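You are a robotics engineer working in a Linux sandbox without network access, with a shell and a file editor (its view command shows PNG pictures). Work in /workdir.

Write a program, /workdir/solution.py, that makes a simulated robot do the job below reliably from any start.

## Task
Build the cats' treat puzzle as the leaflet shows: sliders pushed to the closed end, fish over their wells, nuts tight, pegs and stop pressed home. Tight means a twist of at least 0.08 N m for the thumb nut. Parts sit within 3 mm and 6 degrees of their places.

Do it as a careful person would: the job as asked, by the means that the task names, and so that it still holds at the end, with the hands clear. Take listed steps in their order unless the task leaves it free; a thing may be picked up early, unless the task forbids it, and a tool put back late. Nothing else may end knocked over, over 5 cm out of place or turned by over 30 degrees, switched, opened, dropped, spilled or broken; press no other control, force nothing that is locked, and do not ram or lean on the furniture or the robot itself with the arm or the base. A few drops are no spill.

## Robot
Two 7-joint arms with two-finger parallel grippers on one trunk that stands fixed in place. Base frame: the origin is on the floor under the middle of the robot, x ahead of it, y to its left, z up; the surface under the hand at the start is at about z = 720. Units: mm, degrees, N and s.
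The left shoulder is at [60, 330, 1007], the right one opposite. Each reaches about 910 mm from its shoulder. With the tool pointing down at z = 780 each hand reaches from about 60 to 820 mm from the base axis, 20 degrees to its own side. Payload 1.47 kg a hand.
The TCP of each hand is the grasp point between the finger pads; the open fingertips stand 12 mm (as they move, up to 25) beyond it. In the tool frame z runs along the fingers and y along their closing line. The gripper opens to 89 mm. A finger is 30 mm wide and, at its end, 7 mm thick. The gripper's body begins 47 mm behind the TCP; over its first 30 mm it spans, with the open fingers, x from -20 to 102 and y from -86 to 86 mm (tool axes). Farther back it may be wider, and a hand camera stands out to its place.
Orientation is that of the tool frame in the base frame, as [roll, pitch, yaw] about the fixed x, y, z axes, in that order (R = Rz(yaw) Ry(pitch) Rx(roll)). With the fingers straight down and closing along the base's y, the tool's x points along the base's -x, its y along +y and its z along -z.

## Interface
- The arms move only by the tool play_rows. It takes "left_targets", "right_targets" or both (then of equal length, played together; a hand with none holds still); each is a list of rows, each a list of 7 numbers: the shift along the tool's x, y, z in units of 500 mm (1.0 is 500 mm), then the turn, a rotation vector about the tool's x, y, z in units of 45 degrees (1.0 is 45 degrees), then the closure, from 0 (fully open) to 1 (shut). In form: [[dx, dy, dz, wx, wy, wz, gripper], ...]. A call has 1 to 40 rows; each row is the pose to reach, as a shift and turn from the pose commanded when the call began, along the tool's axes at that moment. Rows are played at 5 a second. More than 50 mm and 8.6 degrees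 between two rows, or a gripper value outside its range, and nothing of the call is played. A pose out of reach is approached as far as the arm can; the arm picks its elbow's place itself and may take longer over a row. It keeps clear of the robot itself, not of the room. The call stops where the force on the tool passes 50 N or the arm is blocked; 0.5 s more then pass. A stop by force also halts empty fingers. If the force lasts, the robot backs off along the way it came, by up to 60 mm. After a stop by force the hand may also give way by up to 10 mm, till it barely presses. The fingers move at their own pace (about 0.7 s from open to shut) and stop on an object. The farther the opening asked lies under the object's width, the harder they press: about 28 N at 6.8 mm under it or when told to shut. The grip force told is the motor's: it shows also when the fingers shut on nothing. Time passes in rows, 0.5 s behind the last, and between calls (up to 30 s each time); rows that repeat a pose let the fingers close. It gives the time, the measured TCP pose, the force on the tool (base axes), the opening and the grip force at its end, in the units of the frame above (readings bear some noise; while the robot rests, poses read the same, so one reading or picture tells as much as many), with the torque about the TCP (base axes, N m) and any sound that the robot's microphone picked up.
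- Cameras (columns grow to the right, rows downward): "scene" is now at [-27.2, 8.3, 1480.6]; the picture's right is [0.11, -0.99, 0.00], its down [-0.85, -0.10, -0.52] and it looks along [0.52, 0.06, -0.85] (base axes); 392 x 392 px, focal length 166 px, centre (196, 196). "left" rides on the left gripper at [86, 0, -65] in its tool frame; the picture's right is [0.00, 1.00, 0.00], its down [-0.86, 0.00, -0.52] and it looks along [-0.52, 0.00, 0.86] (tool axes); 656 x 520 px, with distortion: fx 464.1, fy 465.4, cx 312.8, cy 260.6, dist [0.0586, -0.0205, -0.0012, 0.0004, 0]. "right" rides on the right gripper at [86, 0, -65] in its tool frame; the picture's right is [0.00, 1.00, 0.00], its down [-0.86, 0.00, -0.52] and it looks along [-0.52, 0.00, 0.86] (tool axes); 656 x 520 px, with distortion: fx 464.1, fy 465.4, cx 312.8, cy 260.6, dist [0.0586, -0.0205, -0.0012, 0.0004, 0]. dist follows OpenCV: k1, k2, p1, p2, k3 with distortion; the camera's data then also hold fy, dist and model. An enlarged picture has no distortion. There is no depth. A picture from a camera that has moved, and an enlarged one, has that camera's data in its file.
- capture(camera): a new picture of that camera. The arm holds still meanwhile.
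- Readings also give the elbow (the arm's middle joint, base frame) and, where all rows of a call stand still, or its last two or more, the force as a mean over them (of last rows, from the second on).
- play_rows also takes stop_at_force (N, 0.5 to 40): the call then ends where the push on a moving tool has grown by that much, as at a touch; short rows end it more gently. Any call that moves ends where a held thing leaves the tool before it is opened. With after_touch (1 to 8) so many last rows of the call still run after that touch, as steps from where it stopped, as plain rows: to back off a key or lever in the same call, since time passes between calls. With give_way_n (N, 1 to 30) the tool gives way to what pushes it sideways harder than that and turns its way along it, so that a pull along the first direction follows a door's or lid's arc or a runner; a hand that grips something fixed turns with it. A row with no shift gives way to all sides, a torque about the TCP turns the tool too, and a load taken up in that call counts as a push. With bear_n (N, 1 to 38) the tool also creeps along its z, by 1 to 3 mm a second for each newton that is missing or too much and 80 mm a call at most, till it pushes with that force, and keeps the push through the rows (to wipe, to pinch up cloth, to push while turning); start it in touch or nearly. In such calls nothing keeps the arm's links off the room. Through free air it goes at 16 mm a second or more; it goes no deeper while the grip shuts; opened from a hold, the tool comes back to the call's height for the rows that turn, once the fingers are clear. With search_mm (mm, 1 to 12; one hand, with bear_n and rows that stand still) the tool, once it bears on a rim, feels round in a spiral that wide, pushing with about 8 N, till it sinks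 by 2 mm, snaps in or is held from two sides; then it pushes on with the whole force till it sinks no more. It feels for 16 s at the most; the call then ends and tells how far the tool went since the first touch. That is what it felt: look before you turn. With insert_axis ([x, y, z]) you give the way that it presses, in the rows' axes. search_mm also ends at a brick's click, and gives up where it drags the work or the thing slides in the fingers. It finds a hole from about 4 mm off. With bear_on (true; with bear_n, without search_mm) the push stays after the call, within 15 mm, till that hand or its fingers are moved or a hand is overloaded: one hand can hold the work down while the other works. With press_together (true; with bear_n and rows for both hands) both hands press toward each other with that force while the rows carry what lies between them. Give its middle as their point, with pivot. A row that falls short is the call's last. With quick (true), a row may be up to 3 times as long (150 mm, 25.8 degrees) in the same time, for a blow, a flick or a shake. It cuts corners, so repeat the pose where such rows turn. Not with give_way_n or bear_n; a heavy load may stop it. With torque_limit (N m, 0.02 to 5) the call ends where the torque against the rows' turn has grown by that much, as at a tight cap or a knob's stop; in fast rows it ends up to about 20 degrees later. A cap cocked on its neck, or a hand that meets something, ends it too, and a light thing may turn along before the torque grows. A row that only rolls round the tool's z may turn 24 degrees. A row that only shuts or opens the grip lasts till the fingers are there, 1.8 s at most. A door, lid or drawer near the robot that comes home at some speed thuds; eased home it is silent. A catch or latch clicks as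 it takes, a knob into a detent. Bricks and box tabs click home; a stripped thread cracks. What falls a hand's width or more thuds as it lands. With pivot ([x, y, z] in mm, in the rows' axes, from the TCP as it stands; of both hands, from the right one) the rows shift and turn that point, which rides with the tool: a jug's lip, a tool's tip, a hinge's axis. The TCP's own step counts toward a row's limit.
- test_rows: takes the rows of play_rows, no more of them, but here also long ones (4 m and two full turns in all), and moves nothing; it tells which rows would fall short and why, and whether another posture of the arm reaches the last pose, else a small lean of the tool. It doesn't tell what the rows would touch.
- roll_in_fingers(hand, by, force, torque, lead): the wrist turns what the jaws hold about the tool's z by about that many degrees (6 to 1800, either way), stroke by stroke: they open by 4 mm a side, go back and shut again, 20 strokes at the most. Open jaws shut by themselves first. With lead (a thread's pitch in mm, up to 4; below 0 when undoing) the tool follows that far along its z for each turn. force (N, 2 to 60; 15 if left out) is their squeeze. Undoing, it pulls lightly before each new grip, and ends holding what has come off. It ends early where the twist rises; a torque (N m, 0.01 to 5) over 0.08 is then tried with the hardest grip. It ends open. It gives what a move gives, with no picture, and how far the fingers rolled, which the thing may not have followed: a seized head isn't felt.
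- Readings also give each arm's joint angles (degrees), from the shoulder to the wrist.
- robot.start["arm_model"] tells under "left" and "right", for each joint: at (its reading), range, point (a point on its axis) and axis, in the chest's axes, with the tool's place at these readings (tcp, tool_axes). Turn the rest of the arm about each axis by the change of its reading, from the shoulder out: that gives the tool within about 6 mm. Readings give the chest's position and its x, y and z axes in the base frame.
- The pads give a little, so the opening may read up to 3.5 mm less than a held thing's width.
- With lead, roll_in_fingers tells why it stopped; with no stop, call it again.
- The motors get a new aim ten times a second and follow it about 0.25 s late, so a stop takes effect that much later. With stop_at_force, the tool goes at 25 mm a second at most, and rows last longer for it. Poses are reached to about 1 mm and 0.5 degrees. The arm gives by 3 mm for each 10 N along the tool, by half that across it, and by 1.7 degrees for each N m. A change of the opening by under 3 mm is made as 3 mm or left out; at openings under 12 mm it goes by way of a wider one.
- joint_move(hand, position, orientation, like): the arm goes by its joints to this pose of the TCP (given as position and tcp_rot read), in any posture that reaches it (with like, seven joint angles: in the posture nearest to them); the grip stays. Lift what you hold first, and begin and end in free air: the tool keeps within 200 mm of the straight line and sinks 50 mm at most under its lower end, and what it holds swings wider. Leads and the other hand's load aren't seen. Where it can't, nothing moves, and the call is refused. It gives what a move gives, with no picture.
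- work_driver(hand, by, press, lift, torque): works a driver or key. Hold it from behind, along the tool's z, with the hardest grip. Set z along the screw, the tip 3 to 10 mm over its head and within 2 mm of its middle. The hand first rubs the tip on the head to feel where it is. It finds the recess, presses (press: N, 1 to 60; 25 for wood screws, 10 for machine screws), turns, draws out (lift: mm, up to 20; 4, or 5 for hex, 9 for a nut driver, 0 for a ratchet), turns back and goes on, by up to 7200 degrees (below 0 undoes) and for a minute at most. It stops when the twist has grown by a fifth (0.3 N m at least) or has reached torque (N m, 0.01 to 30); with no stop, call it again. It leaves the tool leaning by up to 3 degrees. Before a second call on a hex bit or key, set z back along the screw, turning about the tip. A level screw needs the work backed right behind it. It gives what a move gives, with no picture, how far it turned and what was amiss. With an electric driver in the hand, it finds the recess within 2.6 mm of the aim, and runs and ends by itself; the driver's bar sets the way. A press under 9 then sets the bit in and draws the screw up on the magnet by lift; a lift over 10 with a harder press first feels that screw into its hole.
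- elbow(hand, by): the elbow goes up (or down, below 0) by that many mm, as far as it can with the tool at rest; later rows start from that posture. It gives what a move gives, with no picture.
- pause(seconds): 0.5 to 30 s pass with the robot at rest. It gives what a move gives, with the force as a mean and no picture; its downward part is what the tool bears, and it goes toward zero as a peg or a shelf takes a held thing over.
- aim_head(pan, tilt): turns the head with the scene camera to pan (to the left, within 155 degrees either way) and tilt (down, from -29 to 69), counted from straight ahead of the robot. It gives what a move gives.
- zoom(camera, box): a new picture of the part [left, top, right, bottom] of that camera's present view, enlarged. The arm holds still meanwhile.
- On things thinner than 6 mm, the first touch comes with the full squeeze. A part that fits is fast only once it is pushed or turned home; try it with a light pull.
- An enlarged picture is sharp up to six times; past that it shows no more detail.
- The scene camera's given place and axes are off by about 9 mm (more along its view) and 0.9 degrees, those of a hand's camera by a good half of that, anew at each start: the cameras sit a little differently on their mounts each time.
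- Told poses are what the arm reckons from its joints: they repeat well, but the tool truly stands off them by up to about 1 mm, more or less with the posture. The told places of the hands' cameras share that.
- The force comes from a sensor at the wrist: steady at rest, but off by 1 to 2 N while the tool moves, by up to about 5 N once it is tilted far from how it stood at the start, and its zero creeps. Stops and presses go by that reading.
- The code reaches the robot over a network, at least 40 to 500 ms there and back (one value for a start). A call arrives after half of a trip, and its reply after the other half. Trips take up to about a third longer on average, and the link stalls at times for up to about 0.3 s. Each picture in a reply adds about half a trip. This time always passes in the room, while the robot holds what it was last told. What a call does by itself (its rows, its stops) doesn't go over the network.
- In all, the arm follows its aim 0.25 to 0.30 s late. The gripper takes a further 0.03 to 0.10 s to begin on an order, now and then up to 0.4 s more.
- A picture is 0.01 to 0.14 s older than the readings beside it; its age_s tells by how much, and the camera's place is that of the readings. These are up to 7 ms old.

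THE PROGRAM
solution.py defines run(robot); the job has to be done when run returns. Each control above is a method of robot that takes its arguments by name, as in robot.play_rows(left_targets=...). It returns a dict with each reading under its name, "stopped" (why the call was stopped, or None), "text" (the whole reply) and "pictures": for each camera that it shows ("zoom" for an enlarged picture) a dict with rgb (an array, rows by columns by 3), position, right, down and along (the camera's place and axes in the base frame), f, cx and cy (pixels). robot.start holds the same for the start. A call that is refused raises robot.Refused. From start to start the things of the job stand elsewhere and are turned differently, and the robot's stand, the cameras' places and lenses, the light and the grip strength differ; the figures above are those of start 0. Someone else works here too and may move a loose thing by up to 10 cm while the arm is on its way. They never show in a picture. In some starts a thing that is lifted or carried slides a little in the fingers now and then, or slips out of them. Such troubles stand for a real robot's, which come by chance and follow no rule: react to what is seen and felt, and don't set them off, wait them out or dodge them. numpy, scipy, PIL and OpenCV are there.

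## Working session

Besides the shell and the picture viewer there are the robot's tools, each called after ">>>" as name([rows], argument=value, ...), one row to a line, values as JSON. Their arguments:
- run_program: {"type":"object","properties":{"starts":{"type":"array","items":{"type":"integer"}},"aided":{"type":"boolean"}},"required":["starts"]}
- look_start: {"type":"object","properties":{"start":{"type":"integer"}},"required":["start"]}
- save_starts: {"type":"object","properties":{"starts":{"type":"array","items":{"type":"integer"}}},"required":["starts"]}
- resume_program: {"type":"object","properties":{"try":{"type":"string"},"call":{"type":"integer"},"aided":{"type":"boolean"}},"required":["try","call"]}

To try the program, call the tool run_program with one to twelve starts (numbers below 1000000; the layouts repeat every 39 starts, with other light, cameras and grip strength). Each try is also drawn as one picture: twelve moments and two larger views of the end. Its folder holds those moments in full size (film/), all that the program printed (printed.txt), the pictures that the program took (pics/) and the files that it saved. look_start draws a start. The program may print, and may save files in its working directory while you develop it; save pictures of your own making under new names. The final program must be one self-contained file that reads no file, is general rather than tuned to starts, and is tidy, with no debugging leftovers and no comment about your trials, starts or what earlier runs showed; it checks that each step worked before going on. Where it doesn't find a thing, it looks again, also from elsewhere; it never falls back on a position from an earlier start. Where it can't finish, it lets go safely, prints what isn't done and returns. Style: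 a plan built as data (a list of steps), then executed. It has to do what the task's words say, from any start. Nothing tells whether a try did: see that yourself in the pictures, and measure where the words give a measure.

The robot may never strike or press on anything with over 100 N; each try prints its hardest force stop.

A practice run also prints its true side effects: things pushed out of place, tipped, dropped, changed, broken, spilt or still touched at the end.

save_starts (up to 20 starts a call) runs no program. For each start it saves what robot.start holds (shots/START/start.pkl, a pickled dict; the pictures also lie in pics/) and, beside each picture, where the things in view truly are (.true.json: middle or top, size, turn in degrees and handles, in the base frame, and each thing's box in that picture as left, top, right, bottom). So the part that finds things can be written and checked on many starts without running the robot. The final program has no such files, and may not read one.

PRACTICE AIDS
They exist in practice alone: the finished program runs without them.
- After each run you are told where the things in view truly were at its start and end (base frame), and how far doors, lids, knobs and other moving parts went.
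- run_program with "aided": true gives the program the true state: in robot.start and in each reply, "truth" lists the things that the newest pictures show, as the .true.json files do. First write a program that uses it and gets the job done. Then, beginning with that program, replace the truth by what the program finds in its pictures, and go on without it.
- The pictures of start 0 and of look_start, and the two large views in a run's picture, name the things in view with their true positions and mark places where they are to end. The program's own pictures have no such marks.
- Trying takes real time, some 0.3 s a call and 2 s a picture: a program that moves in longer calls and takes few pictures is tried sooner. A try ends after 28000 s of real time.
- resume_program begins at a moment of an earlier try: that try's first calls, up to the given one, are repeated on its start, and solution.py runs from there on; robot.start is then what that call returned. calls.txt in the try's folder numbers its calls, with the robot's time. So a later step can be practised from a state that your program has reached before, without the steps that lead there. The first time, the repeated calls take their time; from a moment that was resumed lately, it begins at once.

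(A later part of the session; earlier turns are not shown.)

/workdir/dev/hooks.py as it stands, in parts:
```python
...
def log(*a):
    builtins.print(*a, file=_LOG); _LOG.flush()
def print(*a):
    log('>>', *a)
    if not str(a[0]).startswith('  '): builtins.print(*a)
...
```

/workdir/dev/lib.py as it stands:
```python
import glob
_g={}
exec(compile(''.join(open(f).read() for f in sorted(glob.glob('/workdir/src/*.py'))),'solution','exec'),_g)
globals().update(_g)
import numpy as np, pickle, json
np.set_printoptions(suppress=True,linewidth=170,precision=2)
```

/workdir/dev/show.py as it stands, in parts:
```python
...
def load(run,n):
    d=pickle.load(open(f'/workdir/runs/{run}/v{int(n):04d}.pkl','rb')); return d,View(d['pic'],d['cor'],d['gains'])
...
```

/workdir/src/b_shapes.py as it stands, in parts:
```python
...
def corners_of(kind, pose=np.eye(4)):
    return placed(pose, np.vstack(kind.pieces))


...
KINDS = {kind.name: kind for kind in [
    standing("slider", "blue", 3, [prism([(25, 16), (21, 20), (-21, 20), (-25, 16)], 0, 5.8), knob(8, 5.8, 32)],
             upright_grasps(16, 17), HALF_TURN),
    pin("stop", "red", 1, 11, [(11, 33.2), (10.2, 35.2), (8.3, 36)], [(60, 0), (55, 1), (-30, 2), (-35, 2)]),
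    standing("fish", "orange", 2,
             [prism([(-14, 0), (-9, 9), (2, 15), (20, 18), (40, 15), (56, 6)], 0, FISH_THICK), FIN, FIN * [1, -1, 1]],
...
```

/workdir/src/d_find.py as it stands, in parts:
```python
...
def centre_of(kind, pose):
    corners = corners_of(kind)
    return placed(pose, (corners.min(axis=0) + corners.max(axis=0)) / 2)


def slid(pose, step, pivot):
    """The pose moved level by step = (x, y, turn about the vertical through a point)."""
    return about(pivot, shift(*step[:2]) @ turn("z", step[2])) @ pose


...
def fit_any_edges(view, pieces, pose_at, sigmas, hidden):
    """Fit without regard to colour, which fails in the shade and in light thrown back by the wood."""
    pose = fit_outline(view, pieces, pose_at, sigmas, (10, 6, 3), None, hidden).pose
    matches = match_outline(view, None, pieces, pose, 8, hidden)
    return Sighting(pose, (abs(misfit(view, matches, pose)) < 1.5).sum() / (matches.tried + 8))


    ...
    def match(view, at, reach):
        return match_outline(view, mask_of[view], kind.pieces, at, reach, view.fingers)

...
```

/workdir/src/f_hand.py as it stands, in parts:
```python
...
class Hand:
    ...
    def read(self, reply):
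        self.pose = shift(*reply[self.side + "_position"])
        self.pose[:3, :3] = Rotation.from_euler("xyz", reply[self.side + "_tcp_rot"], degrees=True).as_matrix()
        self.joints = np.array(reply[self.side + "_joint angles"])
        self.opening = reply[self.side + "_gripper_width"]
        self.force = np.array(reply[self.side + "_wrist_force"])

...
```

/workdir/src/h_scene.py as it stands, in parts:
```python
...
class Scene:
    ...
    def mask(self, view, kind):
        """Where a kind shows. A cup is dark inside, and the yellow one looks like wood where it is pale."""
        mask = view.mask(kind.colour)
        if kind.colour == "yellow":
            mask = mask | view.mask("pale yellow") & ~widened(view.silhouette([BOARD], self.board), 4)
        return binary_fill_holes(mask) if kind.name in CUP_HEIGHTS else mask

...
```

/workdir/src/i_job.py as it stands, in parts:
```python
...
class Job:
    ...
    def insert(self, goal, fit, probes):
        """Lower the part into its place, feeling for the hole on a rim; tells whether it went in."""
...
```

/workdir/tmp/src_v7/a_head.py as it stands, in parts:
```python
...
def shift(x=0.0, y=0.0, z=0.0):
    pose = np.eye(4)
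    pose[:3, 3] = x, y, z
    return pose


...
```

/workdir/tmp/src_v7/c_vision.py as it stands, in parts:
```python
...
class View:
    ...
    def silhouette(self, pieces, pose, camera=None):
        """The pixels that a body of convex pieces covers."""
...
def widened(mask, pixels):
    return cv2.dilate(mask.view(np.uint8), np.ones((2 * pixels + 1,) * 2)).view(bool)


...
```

```bash
cd /workdir && cat dev/lg.sh; W=220 dev/lg.sh 024_start53 'fish 1' | grep -vE "feel servo" | head -150
```

```text
#!/bin/bash
# lg.sh run from to
sed -n "/$2/,/${3:-zzzz}/p" /workdir/runs/$1/log.txt | sed -e 's/; the commanded pose[^{]*/ /; s/stopped in row \([0-9]*\) ([a-z]* hand)/STOP\1/; s/the force on the tool changed by as much as was asked/touch/; s/ q\[[^]]*\]//; s/stop_at_force/F/; s/, /,/g; s/^  *//' | cut -c1-${W:-230}
== fish 1 over its well t=268 real=757
choose fish [ 404.  -268.8  725. ] q0.64 left board cost 3.0 lean 0 goal [459.  235.9 749. ] tilt 0>0 w36
#154 t277 play r n40  p[388.3,-483.6,976.3] f[0.2,0.3,0.1] w32.5   
#155 t281 play r n14  p[280.4,-560.1,1010.9] f[0.5,0.4,0.1] w32.5   
#157 t289 play l n38  p[402.0,-261.1,799.2] f[-0.5,-0.2,-0.3] w49.9   
#158 t290 play l n1  p[404.5,-260.6,800.9] f[0.1,0.1,0.2] w49.9   
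#159 capture left
seen q0.41 [-0.2  1.5  0. ] turn 1.3
#160 t292 play l n1  p[404.4,-258.8,770.6] f[-0.5,0.5,-0.3] w49.9   
#161 t294 play l n5 {'F': 8} p[404.3,-259.6,746.3] f[-0.5,0.0,-0.1] w49.9   
#162 t295 play l n1  p[404.1,-259.7,746.1] f[-0.1,0.4,0.0] w36.0   
#163 t297 play l n3  p[404.4,-259.1,803.2] f[0.1,0.2,-0.4] w36.0   
#165 t300 play l n17  p[487.8,112.6,822.5] f[-0.3,0.1,-0.3] w26.1  STOP14: the held thing left the tool 
>> fish 1 over its well: the left hand did not arrive: STOP14: the held thing left the tool 
#166 t302 play l n1  p[488.0,112.3,822.7] f[-0.1,0.1,-0.1] w36.0   
#167 t303 play l n3  p[488.0,113.0,863.0] f[-0.2,0.3,-0.2] w36.0   
#169 t307 play l n13  p[469.9,114.7,933.0] f[-0.3,0.9,-0.7] w88.4   
#170 capture left
#172 t308 play l n2  p[439.5,130.2,936.2] f[-0.6,0.7,-1.1] w88.4   
#173 t310 join l n0  p[439.7,130.5,936.6] f[-0.7,1.0,-1.5] w88.4   
#174 capture left
#176 t314 play l n15  p[479.6,49.4,945.7] f[-0.1,0.1,0.4] w88.4   
#177 capture left
#179 t321 play l n27  p[535.2,136.2,946.7] f[-0.3,0.1,-0.1] w88.4   
#180 capture left
study fish [170,174,177,180] [489.4  42.8 755.2] tilt 1 astray True q [0.83,0.88,0.24,0.13] board [58.2 25.  35.2] true []
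choose fish [489.4  42.8 755.2] q1.20 left anyhow cost 0.4 lean 0 goal [ 392.7 -138.   720. ] tilt 1>0 w36
#182 t341 play l n29  p[491.2,50.1,831.4] f[0.1,0.0,0.3] w46.1   
#183 t342 play l n1  p[491.1,50.7,800.9] f[-0.2,0.0,-0.3] w46.1   
#184 t343 play l n5 {'F': 8} p[491.5,50.1,775.9] f[0.1,0.3,0.2] w46.1   
#185 t344 play l n1  p[491.8,50.0,776.1] f[0.3,0.2,0.4] w36.0   
#186 t346 play l n2  p[491.5,50.7,804.6] f[0.2,0.3,-0.1] w36.0   
#188 t353 play l n33  p[410.3,-128.1,803.8] f[0.2,0.1,-0.1] w36.0   
#189 t354 play l n2  p[410.8,-128.3,767.4] f[-0.3,0.3,-0.3] w36.0   
#190 t356 play l n9 {'F': 3} p[410.6,-128.3,747.4] f[-0.1,0.3,0.3] w36.0  STOP8: touch 
#191 t357 play l n1  p[410.5,-128.3,747.4] f[0.3,0.4,0.2] w45.5   
#192 t359 play l n3  p[410.6,-127.9,802.2] f[0.1,0.1,0.2] w45.5   
#194 t363 play l n16  p[404.8,-109.1,933.1] f[-0.1,0.8,0.0] w88.7   
#195 capture left
#197 t365 play l n5  p[343.7,-31.4,906.2] f[-0.8,0.7,-0.7] w88.7   
#198 capture left
#200 t371 play l n23  p[386.8,-172.4,946.6] f[0.0,0.5,0.7] w88.7   
#201 capture left
#203 t378 play l n26  p[472.7,-115.7,945.9] f[0.1,0.4,0.1] w88.7   
#204 capture left
study fish [195,198,201,204] [ 416.9 -124.2  725. ] tilt 0 astray False q [0.13,0.74,0.16,0.73] board [225.  -47.9   5. ] true []
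choose fish [ 416.9 -124.2  725. ] q1.20 left board cost 2.7 lean 0 goal [459.  235.9 749. ] tilt 0>0 w36
#206 t394 play l n7  p[411.1,-128.7,801.7] f[0.1,-0.1,0.5] w49.9   
#207 capture left
seen q0.32 [-2.3 -1.5  0. ] turn 0.3
#208 t396 play l n1  p[407.7,-129.7,770.5] f[-0.1,0.3,0.2] w49.9   
#209 t398 play l n5 {'F': 8} p[408.1,-129.2,746.2] f[0.0,0.0,0.3] w49.9   
#210 t399 play l n1  p[407.6,-129.3,746.0] f[0.1,0.6,0.2] w36.0   
#211 t400 play l n3  p[407.5,-129.5,803.4] f[0.4,0.0,0.2] w36.0   
#213 t407 play l n31  p[458.8,216.4,825.8] f[-0.1,0.3,0.2] w36.0   
#214 t408 play l n1  p[459.5,215.8,817.4] f[-0.1,0.1,0.1] w36.0   
#215 capture left
held q0.88/0.88 [ 2.1 -0.2 -0.  -0.   0.6 -0.8] true-est
edges wood q0.67 [-0.1  0.9  0. ] yaw -0.22
#216 t410 play l n1  p[459.6,219.2,800.6] f[0.1,0.4,0.2] w36.0   
#217 t412 play l n18 {'F': 4.0} p[459.3,219.6,783.4] f[0.0,0.4,-0.2] w36.0  STOP11: touch 
#218 t413 play l n2  p[459.2,218.9,790.8] f[-0.4,2.1,-0.5] w36.0   
#219 t416 play l n13 {'F': 4.0} p[459.5,219.2,782.0] f[-0.8,3.2,0.4] w36.0  STOP7: touch 
#220 t417 play l n2  p[459.5,218.5,788.9] f[-1.3,2.6,-0.8] w36.0   
#221 t418 play l n12 {'F': 4.0} p[460.0,219.0,784.0] f[-2.7,2.8,1.0] w36.0  STOP5: touch 
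#222 t419 play l n2  p[460.2,218.7,791.2] f[-2.4,0.4,-0.4] w36.0   
#223 t421 play l n13 {'F': 4.0} p[460.4,219.6,789.6] f[-1.3,0.5,0.4] w36.0  STOP3: touch 
#224 t422 play l n2  p[460.3,220.5,796.2] f[0.0,0.3,0.4] w36.0   
#225 t423 play l n16 {'F': 4.0} p[460.4,220.2,792.4] f[-0.1,0.1,0.3] w36.0  STOP4: touch 
#226 t424 play l n2  p[459.0,220.0,799.6] f[-0.1,0.3,0.0] w36.0   
#227 t428 play l n18 {'F': 4.0} p[459.0,219.9,774.9] f[0.2,0.4,0.9] w36.0  STOP16: touch 
inserted True above -0.3 off [-0.6  0.7]
#228 t429 play l n1  p[459.0,219.9,774.8] f[0.1,0.5,0.4] w45.5   
#229 t430 play l n3  p[458.2,220.4,829.5] f[0.1,0.7,0.2] w45.5   
#230 capture left
edges wood q0.70 [ 0.5 -0.1  0. ] yaw -0.14
sighting [-0.2 -0.9 -0.1  0.   0.   0.6] q0.84 shown 1.00 col 0.94
== fish 2 over its well t=430 real=1139
>> fish 2 over its well: no fish is in reach
#231 t433 play l n1  p[458.3,220.1,829.6] f[0.5,0.5,0.5] w55.7   
#232 t434 play l n2  p[458.1,219.9,870.0] f[-0.2,-0.2,0.4] w55.7   
#234 t439 play l n16  p[300.0,-199.1,931.6] f[-0.1,0.6,0.5] w88.7   
#235 capture left
#237 t441 play l n5  p[259.9,-110.6,907.1] f[-0.5,0.1,0.8] w88.7   
#238 capture left
#240 t447 play l n23  p[267.7,-256.4,945.2] f[-0.1,-0.1,0.0] w88.7   
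#241 capture left
#243 t453 play l n25  p[364.9,-222.3,945.9] f[0.0,0.4,-0.4] w88.7   
#244 capture left
study fish [235,238,241,244] none
>> fish 2 over its well: no fish is in reach
#245 t463 play l n1  p[365.2,-222.3,945.7] f[0.2,0.3,-0.2] w88.7   
#246 t464 play l n2  p[365.5,-222.1,985.0] f[-0.1,0.2,0.0] w88.7   
#248 t468 play l n13  p[301.2,-199.2,932.2] f[-0.2,0.8,0.6] w88.7   
#249 capture left
#251 t470 play l n5  p[260.5,-110.5,907.2] f[-0.3,0.9,0.4] w88.7   
#252 capture left
#254 t476 play l n23  p[268.2,-257.0,945.0] f[0.2,0.0,0.1] w88.7   
#255 capture left
#257 t483 play l n26  p[366.1,-222.0,946.6] f[0.3,0.4,-0.4] w88.7   
#258 capture left
study fish [249,252,255,258] none
>> fish 2 over its well: no fish is in reach
#259 t492 play l n1  p[365.9,-222.0,946.4] f[0.1,0.4,-0.2] w88.7   
#260 t494 play l n3  p[365.6,-222.1,986.3] f[0.1,0.3,-0.1] w88.7   
#262 t497 play l n13  p[300.8,-199.8,932.4] f[-0.1,0.6,0.5] w88.7   
#263 capture left
#265 t499 play l n5  p[260.0,-109.5,907.1] f[-0.8,0.9,0.4] w88.7   
#266 capture left
#268 t505 play l n23  p[268.2,-256.8,945.3] f[0.2,0.0,0.8] w88.7   
#269 capture left
#271 t512 play l n26  p[365.5,-222.3,945.3] f[-0.1,0.2,-0.3] w88.7   
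#272 capture left
study fish [263,266,269,272] none
>> fish 2 over its well: no fish is in reach
#273 t521 play l n1  p[366.0,-222.5,945.8] f[0.0,0.5,0.0] w88.7   
#274 t523 play l n3  p[365.8,-222.6,985.8] f[0.0,0.1,-0.3] w88.7   
#276 t526 play l n12  p[300.6,-199.9,933.5] f[-0.3,1.1,0.6] w88.7   
#277 capture left
#279 t528 play l n5  p[260.4,-109.8,906.2] f[-0.7,1.1,-0.2] w88.7   
#280 capture left
#282 t534 play l n23  p[267.5,-257.1,945.1] f[-0.3,0.1,0.6] w88.7   
#283 capture left
#285 t541 play l n26  p[364.9,-223.1,946.2] f[-0.3,0.5,-0.1] w88.7   
#286 capture left
study fish [277,280,283,286] none
>> fish 2 over its well: no fish is in reach
#287 t549 play l n1  p[365.1,-222.9,946.2] f[-0.2,0.5,-0.2] w88.7   
#288 t550 play l n3  p[365.3,-223.3,986.1] f[-0.2,0.6,-0.3] w88.7   
#290 t554 play l n13  p[300.6,-199.2,932.5] f[-0.3,0.5,0.7] w88.7   
#291 capture left
#293 t556 play l n5  p[260.5,-110.0,907.0] f[-0.8,0.9,0.1] w88.7   
#294 capture left
#296 t562 play l n23  p[267.9,-256.6,945.4] f[0.2,0.0,0.3] w88.7   
#297 capture left
#299 t568 play l n26  p[365.2,-222.0,946.2] f[-0.4,0.3,-0.5] w88.7   
#300 capture left
study fish [291,294,297,300] none
>> fish 2 over its well: no fish is in reach
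#301 t577 play l n1  p[365.3,-222.5,945.5] f[-0.2,0.2,0.0] w88.7   
#302 t578 play l n2  p[365.2,-222.1,985.1] f[-0.1,0.2,-0.5] w88.7   
#304 t582 play l n12  p[300.4,-199.6,933.0] f[-0.1,0.7,0.7] w88.7   
#305 capture left
#307 t584 play l n5  p[260.4,-110.7,907.4] f[-0.6,0.5,0.2] w88.7   
#308 capture left
#310 t590 play l n23  p[268.1,-257.4,945.7] f[-0.2,0.4,0.7] w88.7   
#311 capture left
#313 t596 play l n26  p[365.5,-222.4,946.3] f[0.0,0.6,0.5] w88.7   
#314 capture left
study fish [305,308,311,314] none
```

View /workdir/runs/024_start53/film.png

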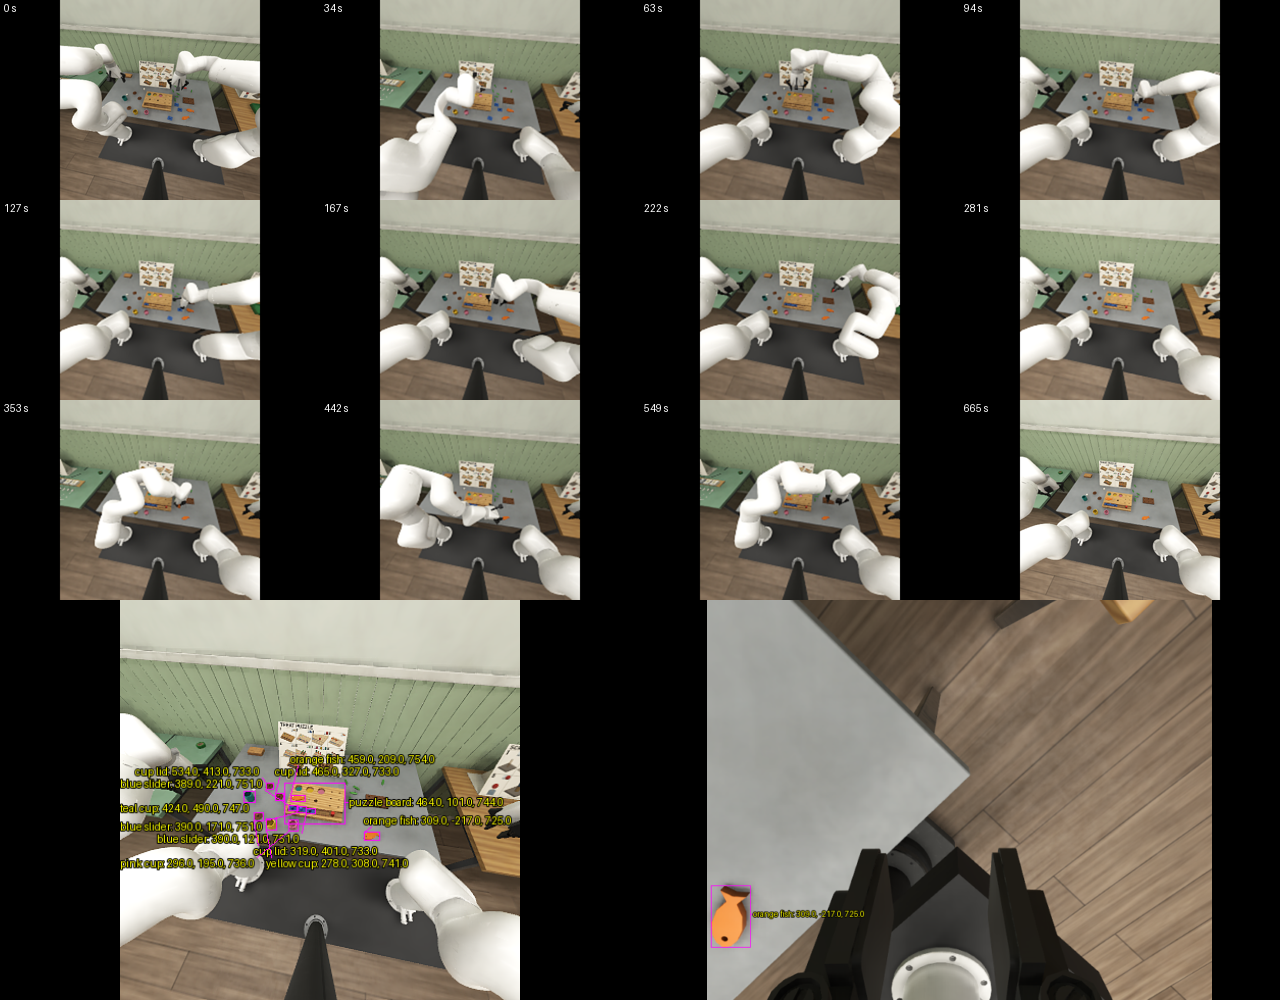

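```bash
cd /workdir && cat dev/show.py; ls dev; OPENBLAS_NUM_THREADS=1 python - <<'EOF'
import pickle,glob,numpy as np
np.set_printoptions(suppress=True,precision=1,linewidth=200)
for n in (159,230,235,244,249):
    d=pickle.load(open(f'runs/024_start53/v{n:04d}.pkl','rb'))
    print(n,[(a,p[:3,3],round(float(np.degrees(np.arctan2(p[1,0],p[0,0])))),round(float(q),2)) for a,p,q in d['loose'] if a in('fish',)], d['gains'])
EOF
python dev/show.py tmp/s1.png 3 0.65 024_start53:159 207 235 238 241 244
```

```text
"show.py out cols scale run:n ... : saved views with the program's beliefs drawn in"
import sys; sys.path.insert(0,'/workdir/dev')
from lib import *
def outline(im,v,pieces,pose,c,z=1):
    for p in pieces:
        h=cv2.convexHull(np.round((np.clip(v.project(placed(pose,p)),-3000,3000)+.5)*z*16-8).astype('i4')); cv2.polylines(im,[h],True,c,1,cv2.LINE_AA,4)
def load(run,n):
    d=pickle.load(open(f'/workdir/runs/{run}/v{int(n):04d}.pkl','rb')); return d,View(d['pic'],d['cor'],d['gains'])
def draw(d,v,z=1):
    im=cv2.resize(v.rgb.clip(0,255).astype('u1'),None,fx=z,fy=z,interpolation=cv2.INTER_CUBIC)
    for k,p,q in d['loose']: outline(im,v,KINDS[k].pieces,p,(255,0,255),z)
    for k,p in d['built']: outline(im,v,KINDS[k].pieces,d['board']@p,(0,255,255),z)
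    if d['held']: outline(im,v,KINDS[d['held']].pieces,d['tool']@inverse(d['hold']),(255,255,255),z)
    for p in v.project(placed(d['board'],BOARD_EDGES.edges[:,:3])): cv2.circle(im,tuple(((np.clip(p,-99,2000)+.5)*z).astype(int)),1,(255,0,0),-1)
    return im
if __name__=='__main__':
    out,cols,z=sys.argv[1],int(sys.argv[2]),float(sys.argv[3]); ims=[]
    for a in sys.argv[4:]:
        if ':' in a: run,a=a.split(':')
        d,v=load(run,a); im=draw(d,v,z); cv2.putText(im,f"{run[4:]} {a} {d['caller'][-1]}",(4,16),0,.55,(255,0,0),2); ims.append(im)
    ims+=[ims[0]*0]*(-len(ims)%cols)
    cv2.imwrite(out,np.vstack([np.hstack(ims[i:i+cols]) for i in range(0,len(ims),cols)])[...,::-1])
base0.py
build.py
hooks.py
lg.sh
lib.py
sheet.py
show.py
track.py
undef.py
159 [('fish', array([ 407.2, -241.2,  720. ]), -97, 0.64), ('fish', array([ 313.5, -227. ,  720. ]), 113, 0.54), ('fish', array([ 297.1, -191.7,  720. ]), -65, 0.78)] [1. 1. 1.]
230 [('fish', array([ 313.5, -227. ,  720. ]), 113, 0.54), ('fish', array([ 297. , -191.3,  720. ]), -66, 0.96)] [1. 1. 1.]
235 [('fish', array([ 313.5, -227. ,  720. ]), 113, 0.54)] [1. 1. 1.]
244 [('fish', array([ 313.5, -227. ,  720. ]), 113, 0.54)] [1. 1. 1.]
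249 [('fish', array([ 313.5, -227. ,  720. ]), 113, 0.54)] [1. 1. 1.]
```

View /workdir/tmp/s1.png

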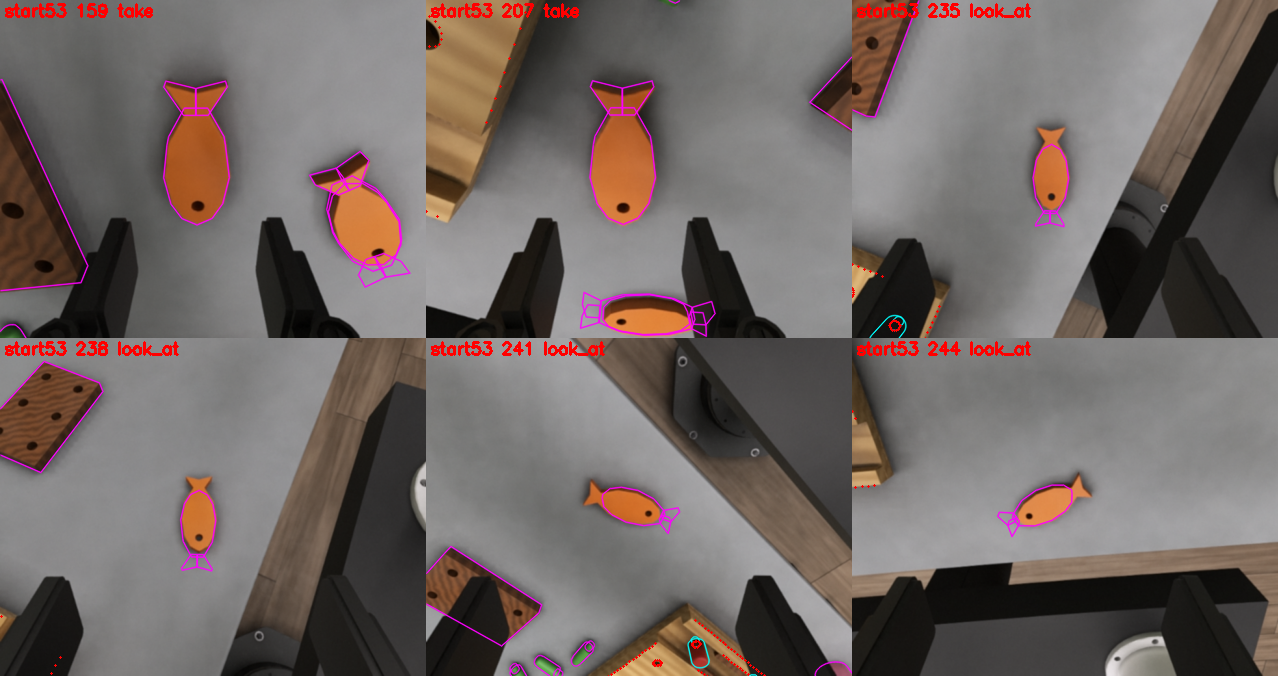

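```bash
cd /workdir && cat dev/lib.py; cat > tmp/t50.py <<'EOF'
import sys; sys.path.insert(0,'/workdir/dev')
from lib import *
from show import load
import glob,re
for run in sorted(glob.glob('/workdir/runs/0*')):
    r=run.split('/')[-1]
    if int(r[:3])<12: continue
    try: L=open(run+'/log.txt').read().split('\n')
    except: continue
    for i,l in enumerate(L):
        if l.startswith(' choose fish'):
            for j in range(i+1,min(i+14,len(L))):
                m=re.match(r'   #(\d+) capture',L[j])
                if m and L[j+1].startswith('  seen'):
                    d,v=load(r,m.group(1))
                    fs=[(k,p,q) for k,p,q in d['loose'] if k=='fish']
                    k,p,q=min(fs,key=lambda t:np.linalg.norm((t[1]@shift(20))[:2,3]-d['tool'][:2,3]))
                    K=KINDS['fish']
                    p,q=fit_any_edges(v,K.pieces,lambda x:slid(p,x,centre_of(K,p)),(3,3,3),v.fingers)
                    body=cv2.erode(v.silhouette(K.pieces,p).view('u1'),np.ones((5,5))).view(bool)&~widened(v.fingers,3)
                    miss=body&~v.mask('orange')
                    f=lambda a:np.round(np.percentile(a[miss],[10,50,90]),2)
                    print(r,m.group(1),L[j+1][:13],'any %.2f miss %.2f'%(q,miss.sum()/body.sum()),'h',f(v.hue),'s',f(v.saturation),'v',f(v.value))
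                    break
EOF
OPENBLAS_NUM_THREADS=1 python tmp/t50.py
```

```text
import glob
_g={}
exec(compile(''.join(open(f).read() for f in sorted(glob.glob('/workdir/src/*.py'))),'solution','exec'),_g)
globals().update(_g)
import numpy as np, pickle, json
np.set_printoptions(suppress=True,linewidth=170,precision=2)
012_start1 126   seen q0.42  any 0.70 miss 0.05 h [18.52 19.71 21.4 ] s [0.55 0.63 0.92] v [0.16 0.38 0.53]
012_start1 126   seen q0.42  any 0.70 miss 0.05 h [18.52 19.71 21.4 ] s [0.55 0.63 0.92] v [0.16 0.38 0.53]
012_start1 142   seen q0.58  any 0.84 miss 0.04 h [16.37 19.98 21.55] s [0.62 0.67 0.94] v [0.19 0.42 0.47]
012_start10 143   seen q0.69  any 0.81 miss 0.02 h [12.26 17.91 20.61] s [0.1  0.6  0.69] v [0.11 0.26 0.42]
012_start10 163   seen q0.50  any 0.83 miss 0.06 h [16.1  19.89 21.25] s [0.53 0.65 0.79] v [0.17 0.37 0.48]
012_start8 134   seen q0.73  any 0.88 miss 0.03 h [ 5.27 17.44 20.74] s [0.12 0.61 0.74] v [0.07 0.25 0.58]
012_start8 150   seen q0.46  any 0.76 miss 0.03 h [17.99 19.68 20.76] s [0.57 0.63 0.87] v [0.25 0.5  0.56]
014_start11 87   seen q0.62  any 0.86 miss 0.04 h [15.86 19.87 21.29] s [0.61 0.68 0.85] v [0.11 0.31 0.54]
014_start11 87   seen q0.62  any 0.86 miss 0.04 h [15.86 19.87 21.29] s [0.61 0.68 0.85] v [0.11 0.31 0.54]
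014_start11 110   seen q0.68  any 0.87 miss 0.03 h [18.15 19.99 21.73] s [0.6  0.68 0.97] v [0.19 0.43 0.57]
014_start22 74   seen q0.53  any 0.79 miss 0.05 h [15.57 19.38 20.99] s [0.61 0.68 0.92] v [0.12 0.29 0.49]
014_start22 74   seen q0.53  any 0.79 miss 0.05 h [15.57 19.38 20.99] s [0.61 0.68 0.92] v [0.12 0.29 0.49]
014_start22 97   seen q0.37  any 0.78 miss 0.04 h [16.86 19.66 21.4 ] s [0.59 0.65 0.94] v [0.15 0.45 0.62]
014_start22 97   seen q0.37  any 0.78 miss 0.04 h [16.86 19.66 21.4 ] s [0.59 0.65 0.94] v [0.15 0.45 0.62]
014_start3 82   seen q0.58  any 0.85 miss 0.04 h [14.52 19.25 20.29] s [0.47 0.65 0.78] v [0.2  0.38 0.58]
014_start3 102   seen q0.58  any 0.83 miss 0.04 h [14.73 19.49 20.84] s [0.53 0.66 0.82] v [0.19 0.32 0.49]
016_start44 188   seen q0.61  any 0.85 miss 0.04 h [18.84 20.1  21.69] s [0.45 0.66 0.79] v [0.18 0.29 0.61]
016_start44 210   seen q0.78  any 0.95 miss 0.02 h [12.5  20.73 22.  ] s [0.69 0.87 0.97] v [0.04 0.15 0.68]
016_start46 158   seen q0.57  any 0.77 miss 0.05 h [15.12 18.71 20.29] s [0.54 0.65 0.82] v [0.12 0.31 0.44]
016_start46 186   seen q0.53  any 0.69 miss 0.03 h [16.66 20.13 21.14] s [0.59 0.65 0.93] v [0.2  0.44 0.62]
017_start48 188   seen q0.46  any 0.80 miss 0.03 h [17.83 19.41 21.16] s [0.59 0.64 0.9 ] v [0.23 0.52 0.56]
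017_start48 206   seen q0.54  any 0.58 miss 0.02 h [13.3  18.1  21.71] s [0.57 0.9  0.96] v [0.19 0.27 0.63]
017_start52 206   seen q0.61  any 0.81 miss 0.04 h [14.84 19.67 21.13] s [0.61 0.66 0.94] v [0.16 0.45 0.5 ]
017_start52 234   seen q0.54  any 0.82 miss 0.05 h [14.47 18.92 21.25] s [0.54 0.67 0.82] v [0.07 0.33 0.47]
017_start52 234   seen q0.54  any 0.82 miss 0.05 h [14.47 18.92 21.25] s [0.54 0.67 0.82] v [0.07 0.33 0.47]
017_start84 176   seen q0.53  any 0.77 miss 0.04 h [16.96 19.14 20.17] s [0.58 0.65 0.92] v [0.15 0.37 0.52]
017_start84 176   seen q0.53  any 0.77 miss 0.04 h [16.96 19.14 20.17] s [0.58 0.65 0.92] v [0.15 0.37 0.52]
017_start84 194   seen q0.62  any 0.89 miss 0.04 h [18.38 19.75 20.82] s [0.47 0.62 0.88] v [0.26 0.35 0.66]
020_start4 44   seen q0.37  any 0.68 miss 0.04 h [13.97 19.72 21.54] s [0.59 0.64 0.96] v [0.16 0.38 0.5 ]
020_start4 56   seen q0.39  any 0.70 miss 0.04 h [14.25 19.64 21.19] s [0.59 0.64 0.95] v [0.17 0.39 0.55]
020_start4 74   seen q0.46  any 0.68 miss 0.05 h [16.1  19.58 21.08] s [0.54 0.61 0.89] v [0.17 0.38 0.54]
020_start4 95   seen q0.50  any 0.70 miss 0.04 h [17.39 20.3  21.66] s [0.59 0.65 0.91] v [0.16 0.36 0.5 ]
024_start53 159   seen q0.41  any 0.73 miss 0.05 h [15.47 19.64 20.81] s [0.59 0.66 0.95] v [0.14 0.31 0.49]
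024_start53 207   seen q0.32  any 0.68 miss 0.05 h [15.96 20.6  21.54] s [0.61 0.67 0.95] v [0.17 0.26 0.37]
024_start54 171   seen q0.52  any 0.67 miss 0.04 h [14.67 19.9  21.8 ] s [0.58 0.65 0.96] v [0.13 0.31 0.56]
024_start54 203   seen q0.51  any 0.83 miss 0.06 h [13.95 19.46 22.09] s [0.61 0.69 0.92] v [0.08 0.28 0.39]
024_start55 170   seen q0.63  any 0.83 miss 0.04 h [14.85 19.66 21.06] s [0.49 0.66 0.77] v [0.17 0.35 0.51]
024_start55 215   seen q0.40  any 0.69 miss 0.10 h [18.72 21.49 21.91] s [0.63 0.68 0.89] v [0.2  0.68 0.7 ]
024_start55 237   seen q0.39  any 0.76 miss 0.05 h [16.61 19.55 21.21] s [0.59 0.64 0.95] v [0.13 0.33 0.39]
```

```bash
cd /workdir && grep -H "^ survey" runs/*/log.txt | sed -e 's/survey.*\] {/{/' | grep -v "{}" ; grep -H "^ survey" runs/*/log.txt | wc -l; ls tmp/*.py | tr '\n' ' '; grep -l "scene.update\|\.update(" tmp/*.py
```

```text
runs/014_start11/log.txt: {'nut': -1}
runs/015_start12/log.txt: {'nut': -1}
runs/015_start23/log.txt: {'nut': -1}
runs/015_start4/log.txt: {'nut': -2, 'rack': -2}
27
tmp/ba.py tmp/cal.py tmp/crop.py tmp/det.py tmp/drops.py tmp/e20.py tmp/e21.py tmp/e22.py tmp/e23.py tmp/e24.py tmp/e25.py tmp/e26.py tmp/e27.py tmp/e31.py tmp/e32.py tmp/e33.py tmp/e34.py tmp/e35.py tmp/e42.py tmp/e43.py tmp/e44.py tmp/e45.py tmp/e46.py tmp/e70.py tmp/edit1.py tmp/fing.py tmp/held.py tmp/hue.py tmp/k.py tmp/k2.py tmp/lab.py tmp/mkstate.py tmp/mont.py tmp/nut.py tmp/plan.py tmp/plan2.py tmp/r.py tmp/s4.py tmp/s52.py tmp/shape.py tmp/shape2.py tmp/t1.py tmp/t10.py tmp/t11.py tmp/t2.py tmp/t20.py tmp/t21.py tmp/t22.py tmp/t23.py tmp/t24.py tmp/t25.py tmp/t26.py tmp/t27.py tmp/t3.py tmp/t30.py tmp/t31.py tmp/t32.py tmp/t33.py tmp/t34.py tmp/t35.py tmp/t36.py tmp/t37.py tmp/t38.py tmp/t39.py tmp/t4.py tmp/t40.py tmp/t41.py tmp/t42.py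 tmp/t5.py tmp/t50.py tmp/t6.py tmp/t7.py tmp/t8.py tmp/t9.py tmp/x.py tmp/x_drop.py tmp/x_new.py tmp/x_nut.py tmp/x_odd.py tmp/x_press.py tmp/x_servo.py tmp/x_stop.py tmp/ba.py
tmp/e24.py
tmp/e25.py
tmp/t31.py
tmp/t35.py
tmp/t36.py
```

```bash
cd /workdir && for s in 54 55; do echo "#### $s"; grep -E "^==|^>>|^ choose|^  study|^  inserted|^  pressed|^  sighting|located|^  seen" runs/024_start$s/log.txt | cut -c1-150 | sed -e 's/  */ /g' | awk '/^==/{printf "\n%s", $0; next} /choose/{printf " |%s %s %s %s", $2,$(NF-13),$(NF-12),$(NF-11); next} /inserted/{printf " [ins %s %s]", $2,$4; next} /sighting/{printf " [s %s]", $(NF-4); next} /pressed/{printf " [p%s %s]", $2,$3; next} /seen/{printf " [seen %s]", $2; next} {printf " {%s}", $0}' | cut -c1-330; done
```

```text
#### 54

== survey t=0 real=0
== slider 1 at the closed end t=105 real=265 |slider right board cost [seen q0.84] [ins True -0.5] [s q0.74]
== slider 2 at the closed end t=148 real=397 |slider right board cost [seen q0.92] [ins True -0.1] [s q0.47]
== slider 3 at the closed end t=185 real=514 |slider right board cost [seen q0.92] [ins True -0.7] [s q0.64]
== stop pressed home t=225 real=617 |stop rack cost 6.6 [seen q0.92] [ins True 0.3] |stop right board cost [seen q0.93] [p4.5 ] [p4.5 ] [p4.5 ] [p4.5 ] [p4.5 ] [p4.5 ] [p4.5 ] [ins True 1.7] [p15.0 snap] [s q0.81] [s q0.73]
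== fish 1 over its well t=328 real=887 |fish left board cost [seen q0.52] [ins True 0.0] [s q0.83]
== fish 2 over its well t=376 real=992 |fish right board cost { study fish [187, 190, 193, 196] [ 359.8 -356.5 725. ] tilt 0 astray False q [0.8, 0.0, 0.77] board [ 535.2 -141.9 5. ] true []} |fish right board cost [seen q0.51] [ins True -0.5] [s q0.78]
== nut 1 tight t=454 real=1167 |nut left board cost [seen q0.91] [p4.5 ] [p4.5 ] [p4.5 ] [ins True 6.5] [s q0.92] [s q0.91] { located fish 1 over its well [0. 0. 0. 0. 0. 0.]}
== nut 2 tight t=647 real=1885 |nut left board cost [seen q0.93] [p4.5 ] [p4.5 ] [p4.5 ] [ins True 6.3] [s q0.91] [s q0.86] [s q0.87] { located fish 2 over its well [0. 0. 0. 0. 0. 0.]}
== peg 1 pressed home t=844 real=2777 |peg right board cost [seen q0.89] [ins True 0.7] [p15.0 snap] [s q0.91] [s q0.91]
== peg 2 pressed home t=888 real=2977 |peg right board cost [seen q0.90] [ins True 2.8] [p15.0 ] [s q0.91] [s q0.88] [p44.0 snap] [s q0.93]
== peg 3 pressed home t=969 real=3365 |peg q0.73 right board [seen q0.89] [ins True 0.6] [p15.0 snap] [s q0.91] [s q0.91]
== peg 4 pressed home t=1020 real=3574 |peg right board cost { study peg [387, 390, 393, 396] [695.4 -64.1 727.7] tilt 91 astray False q [0.94, 0.94, 0.7, 0.94] board [283.5 226. 7.7] true []} |peg right board cost [seen q0.85] [ins True -0.1] [p15.0 snap] [s q0.91] [s q0.91]
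== peg 5 pressed home t=1098 real=3838 |peg right board cost [seen q0.90] [ins True 1.9] [p15.0 ] [s q0.92] [s q0.88] [p44.0 snap] [s q0.93]
== peg 6 pressed home t=1170 real=4119 |peg q0.99 left table [seen q0.82] |peg left board cost [seen q0.80] [ins True 1.5] [p15.0 snap] [s q0.91] [s q0.92]
== teal cup in its recess t=1244 real=4376 |teal left board cost [seen q0.96] [ins True 1.0] [s q0.89]
== yellow cup in its recess t=1277 real=4462 |yellow left board cost [seen q0.93] [ins True 0.5] [s q0.65]
== pink cup in its recess t=1329 real=4634 |pink q0.79 left board [seen q0.91] [ins True 0.4] [s q0.84]
== lid on the teal cup t=1364 real=4764 |lid left board cost [seen q0.77] [ins True 1.5] [s q0.91]
== lid on the yellow cup t=1394 real=4844 |lid left board cost [seen q0.76] [ins True 1.6] [s q0.82]
== lid on the pink cup t=1416 real=4906 |lid left board cost [seen q0.47] [ins True 1.4] [s q0.88]
== sliders still at the closed end t=1443 real=4980 { located slider 3 at the closed end [1. 0. 0. 0. 0. 0.]}
== lid on the teal cup still t=1447 real=4991 [s q0.91]
== lid on the yellow cup still t=1450 real=5003 [s q0.88]
== lid on the pink cup still t=1453 real=5012 [s q0.86]
== hands clear t=1456 real=5021 {>> The puzzle is built.}
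#### 55

== survey t=0 real=0
== slider 1 at the closed end t=83 real=210 |slider left board cost [seen q0.90] [ins True 0.4] [s q0.70]
== slider 2 at the closed end t=144 real=374 |slider left board cost [seen q0.89] [ins True 0.4] [s q0.57]
== slider 3 at the closed end t=187 real=517 |slider right board cost [seen q0.81] [ins True 0.1] [s q0.70]
== stop pressed home t=235 real=634 |stop right table cost [seen q0.80] |stop rack cost 7.7 [seen q0.76] [ins True -0.2] |stop right board cost [seen q0.94] [p4.5 ] [p4.5 ] [ins True -1.4] [p15.0 snap] [s q0.72] [s q0.70]
== fish 1 over its well t=369 real=967 |fish right board cost [seen q0.63] [ins True -0.3] [s q0.90]
== fish 2 over its well t=428 real=1103 |fish left board cost { study fish [200, 204, 208] [ 314.8 -333.7 725. ] tilt 0 astray False q [0.76, 0.0, 0.65] board [380.8 -52.1 5. ] true []} |fish left board cost [seen q0.40] {>> fish 2 over its well: the left hand did not arrive: stopped in row 3 (left hand): the held thing left the
== nut 1 tight t=579 real=1473 |nut left board cost { study nut [270, 273, 276, 279] [568.4 240.1 728. ] tilt 0 astray False q [0.87, 0.29, 0.01, 0.81] board [-232.4 70.3 8. ] true []} |nut left board cost [seen q0.88] [p4.5 ] [ins True 7.2] [s q0.92] [s q0.93] [s q0.92] { located fish 1 over its well [ 0. 0. 0. 0. 0. -1.5]}
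== nut 2 tight t=804 real=2372 |nut left board cost [seen q0.89] [p4.5 ] [p4.5 ] [ins True 6.5] [s q0.93] [s q0.94] [s q0.94] { located fish 2 over its well [0. 0. 0. 0. 0. 0.]}
== peg 1 pressed home t=1000 real=3466 |peg left board cost [seen q0.76] [ins True 2.3] [p15.0 ] [s q0.92] [s q0.91] [p44.0 snap] [s q0.93]
== peg 2 pressed home t=1070 real=3750 |peg board cost 2.8 [seen q0.84] [ins True 0.3] [p15.0 snap] [s q0.91] [s q0.91]
== peg 3 pressed home t=1121 real=3937 |peg right board cost [seen q0.83] [ins True 0.8] [p15.0 snap] [s q0.92] [s q0.92]
== peg 4 pressed home t=1165 real=4083 |peg board cost 3.7 [seen q0.83] [ins True 2.1] [p15.0 ] [s q0.92] [s q0.89] [p44.0 snap] [s q0.93]
== peg 5 pressed home t=1236 real=4362 |peg right table cost [seen q0.84] |peg right board cost [seen q0.85] [ins True 2.2] [p15.0 ] [s q0.92] [s q0.88] [p44.0 snap] [s q0.93]
== peg 6 pressed home t=1345 real=4724 |peg right table cost [seen q0.81] |peg left board cost [seen q0.78] [ins True 2.0] [p15.0 ] [s q0.92] [s q0.88] [p44.0 snap] [s q0.93]
== teal cup in its recess t=1460 real=5096 |teal q0.78 left board [seen q0.96] [ins True 0.8] [s q0.85]
== yellow cup in its recess t=1492 real=5201 |yellow left board cost [seen q0.96] [ins True 1.1] [s q0.88]
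== pink cup in its recess t=1548 real=5450 |pink left board cost [seen q0.96] [ins True 0.3] [s q0.63]
== lid on the teal cup t=1586 real=5740 |lid left board cost [seen q0.74] [ins True 1.2] [s q0.92]
== lid on the yellow cup t=1618 real=5907 |lid right board cost [seen q0.88] [ins True 1.2] [s q0.80]
== lid on the pink cup t=1658 real=6100 |lid left board cost [seen q0.87] [ins True 1.2] [s q0.87]
== sliders still at the closed end t=1693 real=6289 { located slider 3 at the closed end [0. 0. 0. 0. 0. 0.]}
== lid on the teal cup still t=1698 real=6314 [s q0.90]
== lid on the yellow cup still t=1701 real=6332 [s q0.87]
== lid on the pink cup still t=1704 real=6347 [s q0.84]
== hands clear t=1707 real=6362 {>> The puzzle is built.}
```

```bash
cd /workdir && cat tmp/t35.py; cat > dev/last.py <<'EOF'
"last.py out run... : the last picture that the program took in each run, side by side"
import sys,glob,cv2,numpy as np
ims=[]
for r in sys.argv[2:]:
    f=sorted(glob.glob(f'/workdir/runs/{r}/pics/*.png'),key=lambda p:int(p.split('/')[-1].split('_')[0]))
    f=[p for p in f if 'scene' not in p][-1]; im=cv2.imread(f); cv2.putText(im,r+' '+f.split('/')[-1],(4,16),0,.55,(0,0,255),2); ims.append(im); print(f)
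cv2.imwrite(sys.argv[1],np.hstack(ims))
EOF
ls runs/024_start54/pics | tail -5; python dev/last.py tmp/s1.png 024_start54 024_start55
```

```text
import sys,glob; sys.path.insert(0,'/workdir/dev')
from show import *
ims=[]
for run in ['016_start44','016_start45','016_start46','015_start4','015_start12','015_start23','014_start11','014_start22','014_start3']:
    fs=sorted(glob.glob(f'/workdir/runs/{run}/v*.pkl')); L=[load(run,f[-8:-4]) for f in fs[:11]]
    d=L[10][0]; views=[v for _,v in L[:10]]
    for i in (0,1,2): views[i].pose=views[i].told@L[3][0]['cor']; views[i+5].pose=views[i+5].told@L[8][0]['cor']
    s=Scene(); s.board=d['board']; s.leaflet=d['leaflet']; s.map_table(views)
    for v in views: s.update(v,KINDS.values())
    t=s.inland>0; im=np.dstack([s.bare*120+t*100]*3).astype('u1'); c=GRID[t>0]; print(run,c.min(0),c.max(0),{k.name:s.missing(k) for k in KINDS.values() if s.missing(k)})
    px=lambda p:np.round((np.array(p)[...,:2]-GRID[0,0,:2])/CELL)[...,::-1].astype('i4')
    for p in s.loose: k=p.kind.name; cv2.fillConvexPoly(im,cv2.convexHull(px(corners_of(p.kind,p.pose))),(0,200,0) if k=='peg' else (255,0,0) if k=='stop' else (0,0,255))
    for sp in s.free_spots(s.relief(),s.parts(KINDS['peg'])[0].pose,s.board): cv2.circle(im,tuple(px(sp).tolist()),4,(255,0,255))
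    cv2.polylines(im,[cv2.convexHull(px(placed(d['board'],BOARD)))],True,(255,128,0)); cv2.polylines(im,[cv2.convexHull(px(placed(d['leaflet'],LEAFLET)))],True,(255,0,255))
    ims.append(im[::-1,::-1][70:320])
cv2.imwrite('/workdir/tmp/a.png',np.vstack([np.hstack(ims[i:i+3]) for i in (0,3,6)])[...,::-1])
686_left.png
689_left.json
689_left.png
690_left.json
690_left.png
/workdir/runs/024_start54/pics/690_left.png
/workdir/runs/024_start55/pics/787_left.png
```

View /workdir/tmp/s1.png

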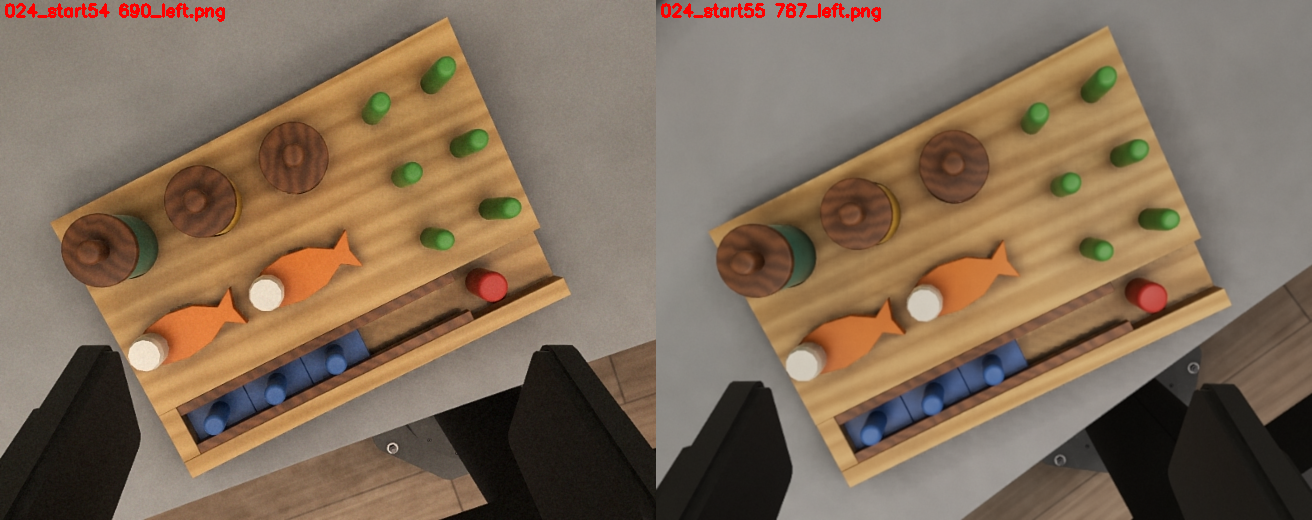

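```bash
cd /workdir && cat > tmp/t51.py <<'EOF'
import sys; sys.path.insert(0,'/workdir/dev')
from lib import *
import glob,collections
def foot(k,p): return cv2.convexHull(corners_of(KINDS[k],p)[:,:2].astype('f4'))
for run in sorted(glob.glob('/workdir/runs/0*')):
    r=run.split('/')[-1]
    if int(r[:3]) not in (16,17,20,24): continue
    told=set()
    for f in sorted(glob.glob(run+'/v*.pkl')):
        d=pickle.load(open(f,'rb'))
        c=collections.Counter([k for k,_,_ in d['loose']]+[k for k,_ in d['built']])
        for k,n in c.items():
            if n>KINDS[k].count and (k,n) not in told:
                told.add((k,n)); print(r,f[-8:-4],k,n,[(np.round(centre_of(KINDS[k],p)[:2]).tolist(),round(float(q),2)) for kk,p,q in d['loose'] if kk==k])
        for (k1,p1,q1),(k2,p2,q2) in itertools.combinations(d['loose'],2):
            a,b=foot(k1,p1),foot(k2,p2); ar=cv2.intersectConvexConvex(a,b)[0]/min(cv2.contourArea(a),cv2.contourArea(b))
            if ar>0.02 and (k1,k2) not in told:
                told.add((k1,k2)); print(r,f[-8:-4],'overlap',k1,k2,round(ar,2),round(float(q1),2),round(float(q2),2))
EOF
OPENBLAS_NUM_THREADS=1 python tmp/t51.py
```

```text
016_start44 0164 overlap rack stop 1.0 0.76 1.0
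016_start46 0137 overlap rack stop 1.0 0.83 1.0
017_start48 0144 overlap rack stop 1.0 0.81 1.0
017_start52 0139 overlap rack stop 1.0 0.67 1.0
017_start84 0118 overlap rack stop 1.0 0.78 1.0
020_start23 0148 overlap rack stop 1.0 0.77 1.0
024_start53 0070 fish 3 [([404.0, -269.0], 0.64), ([303.0, -201.0], 0.54), ([309.0, -217.0], 0.78)]
024_start53 0070 overlap fish fish 0.7 0.54 0.78
024_start53 0127 overlap rack stop 1.0 1.0 1.0
024_start54 0121 overlap rack stop 1.0 0.71 1.0
024_start55 0145 overlap rack stop 1.0 0.78 1.0
```

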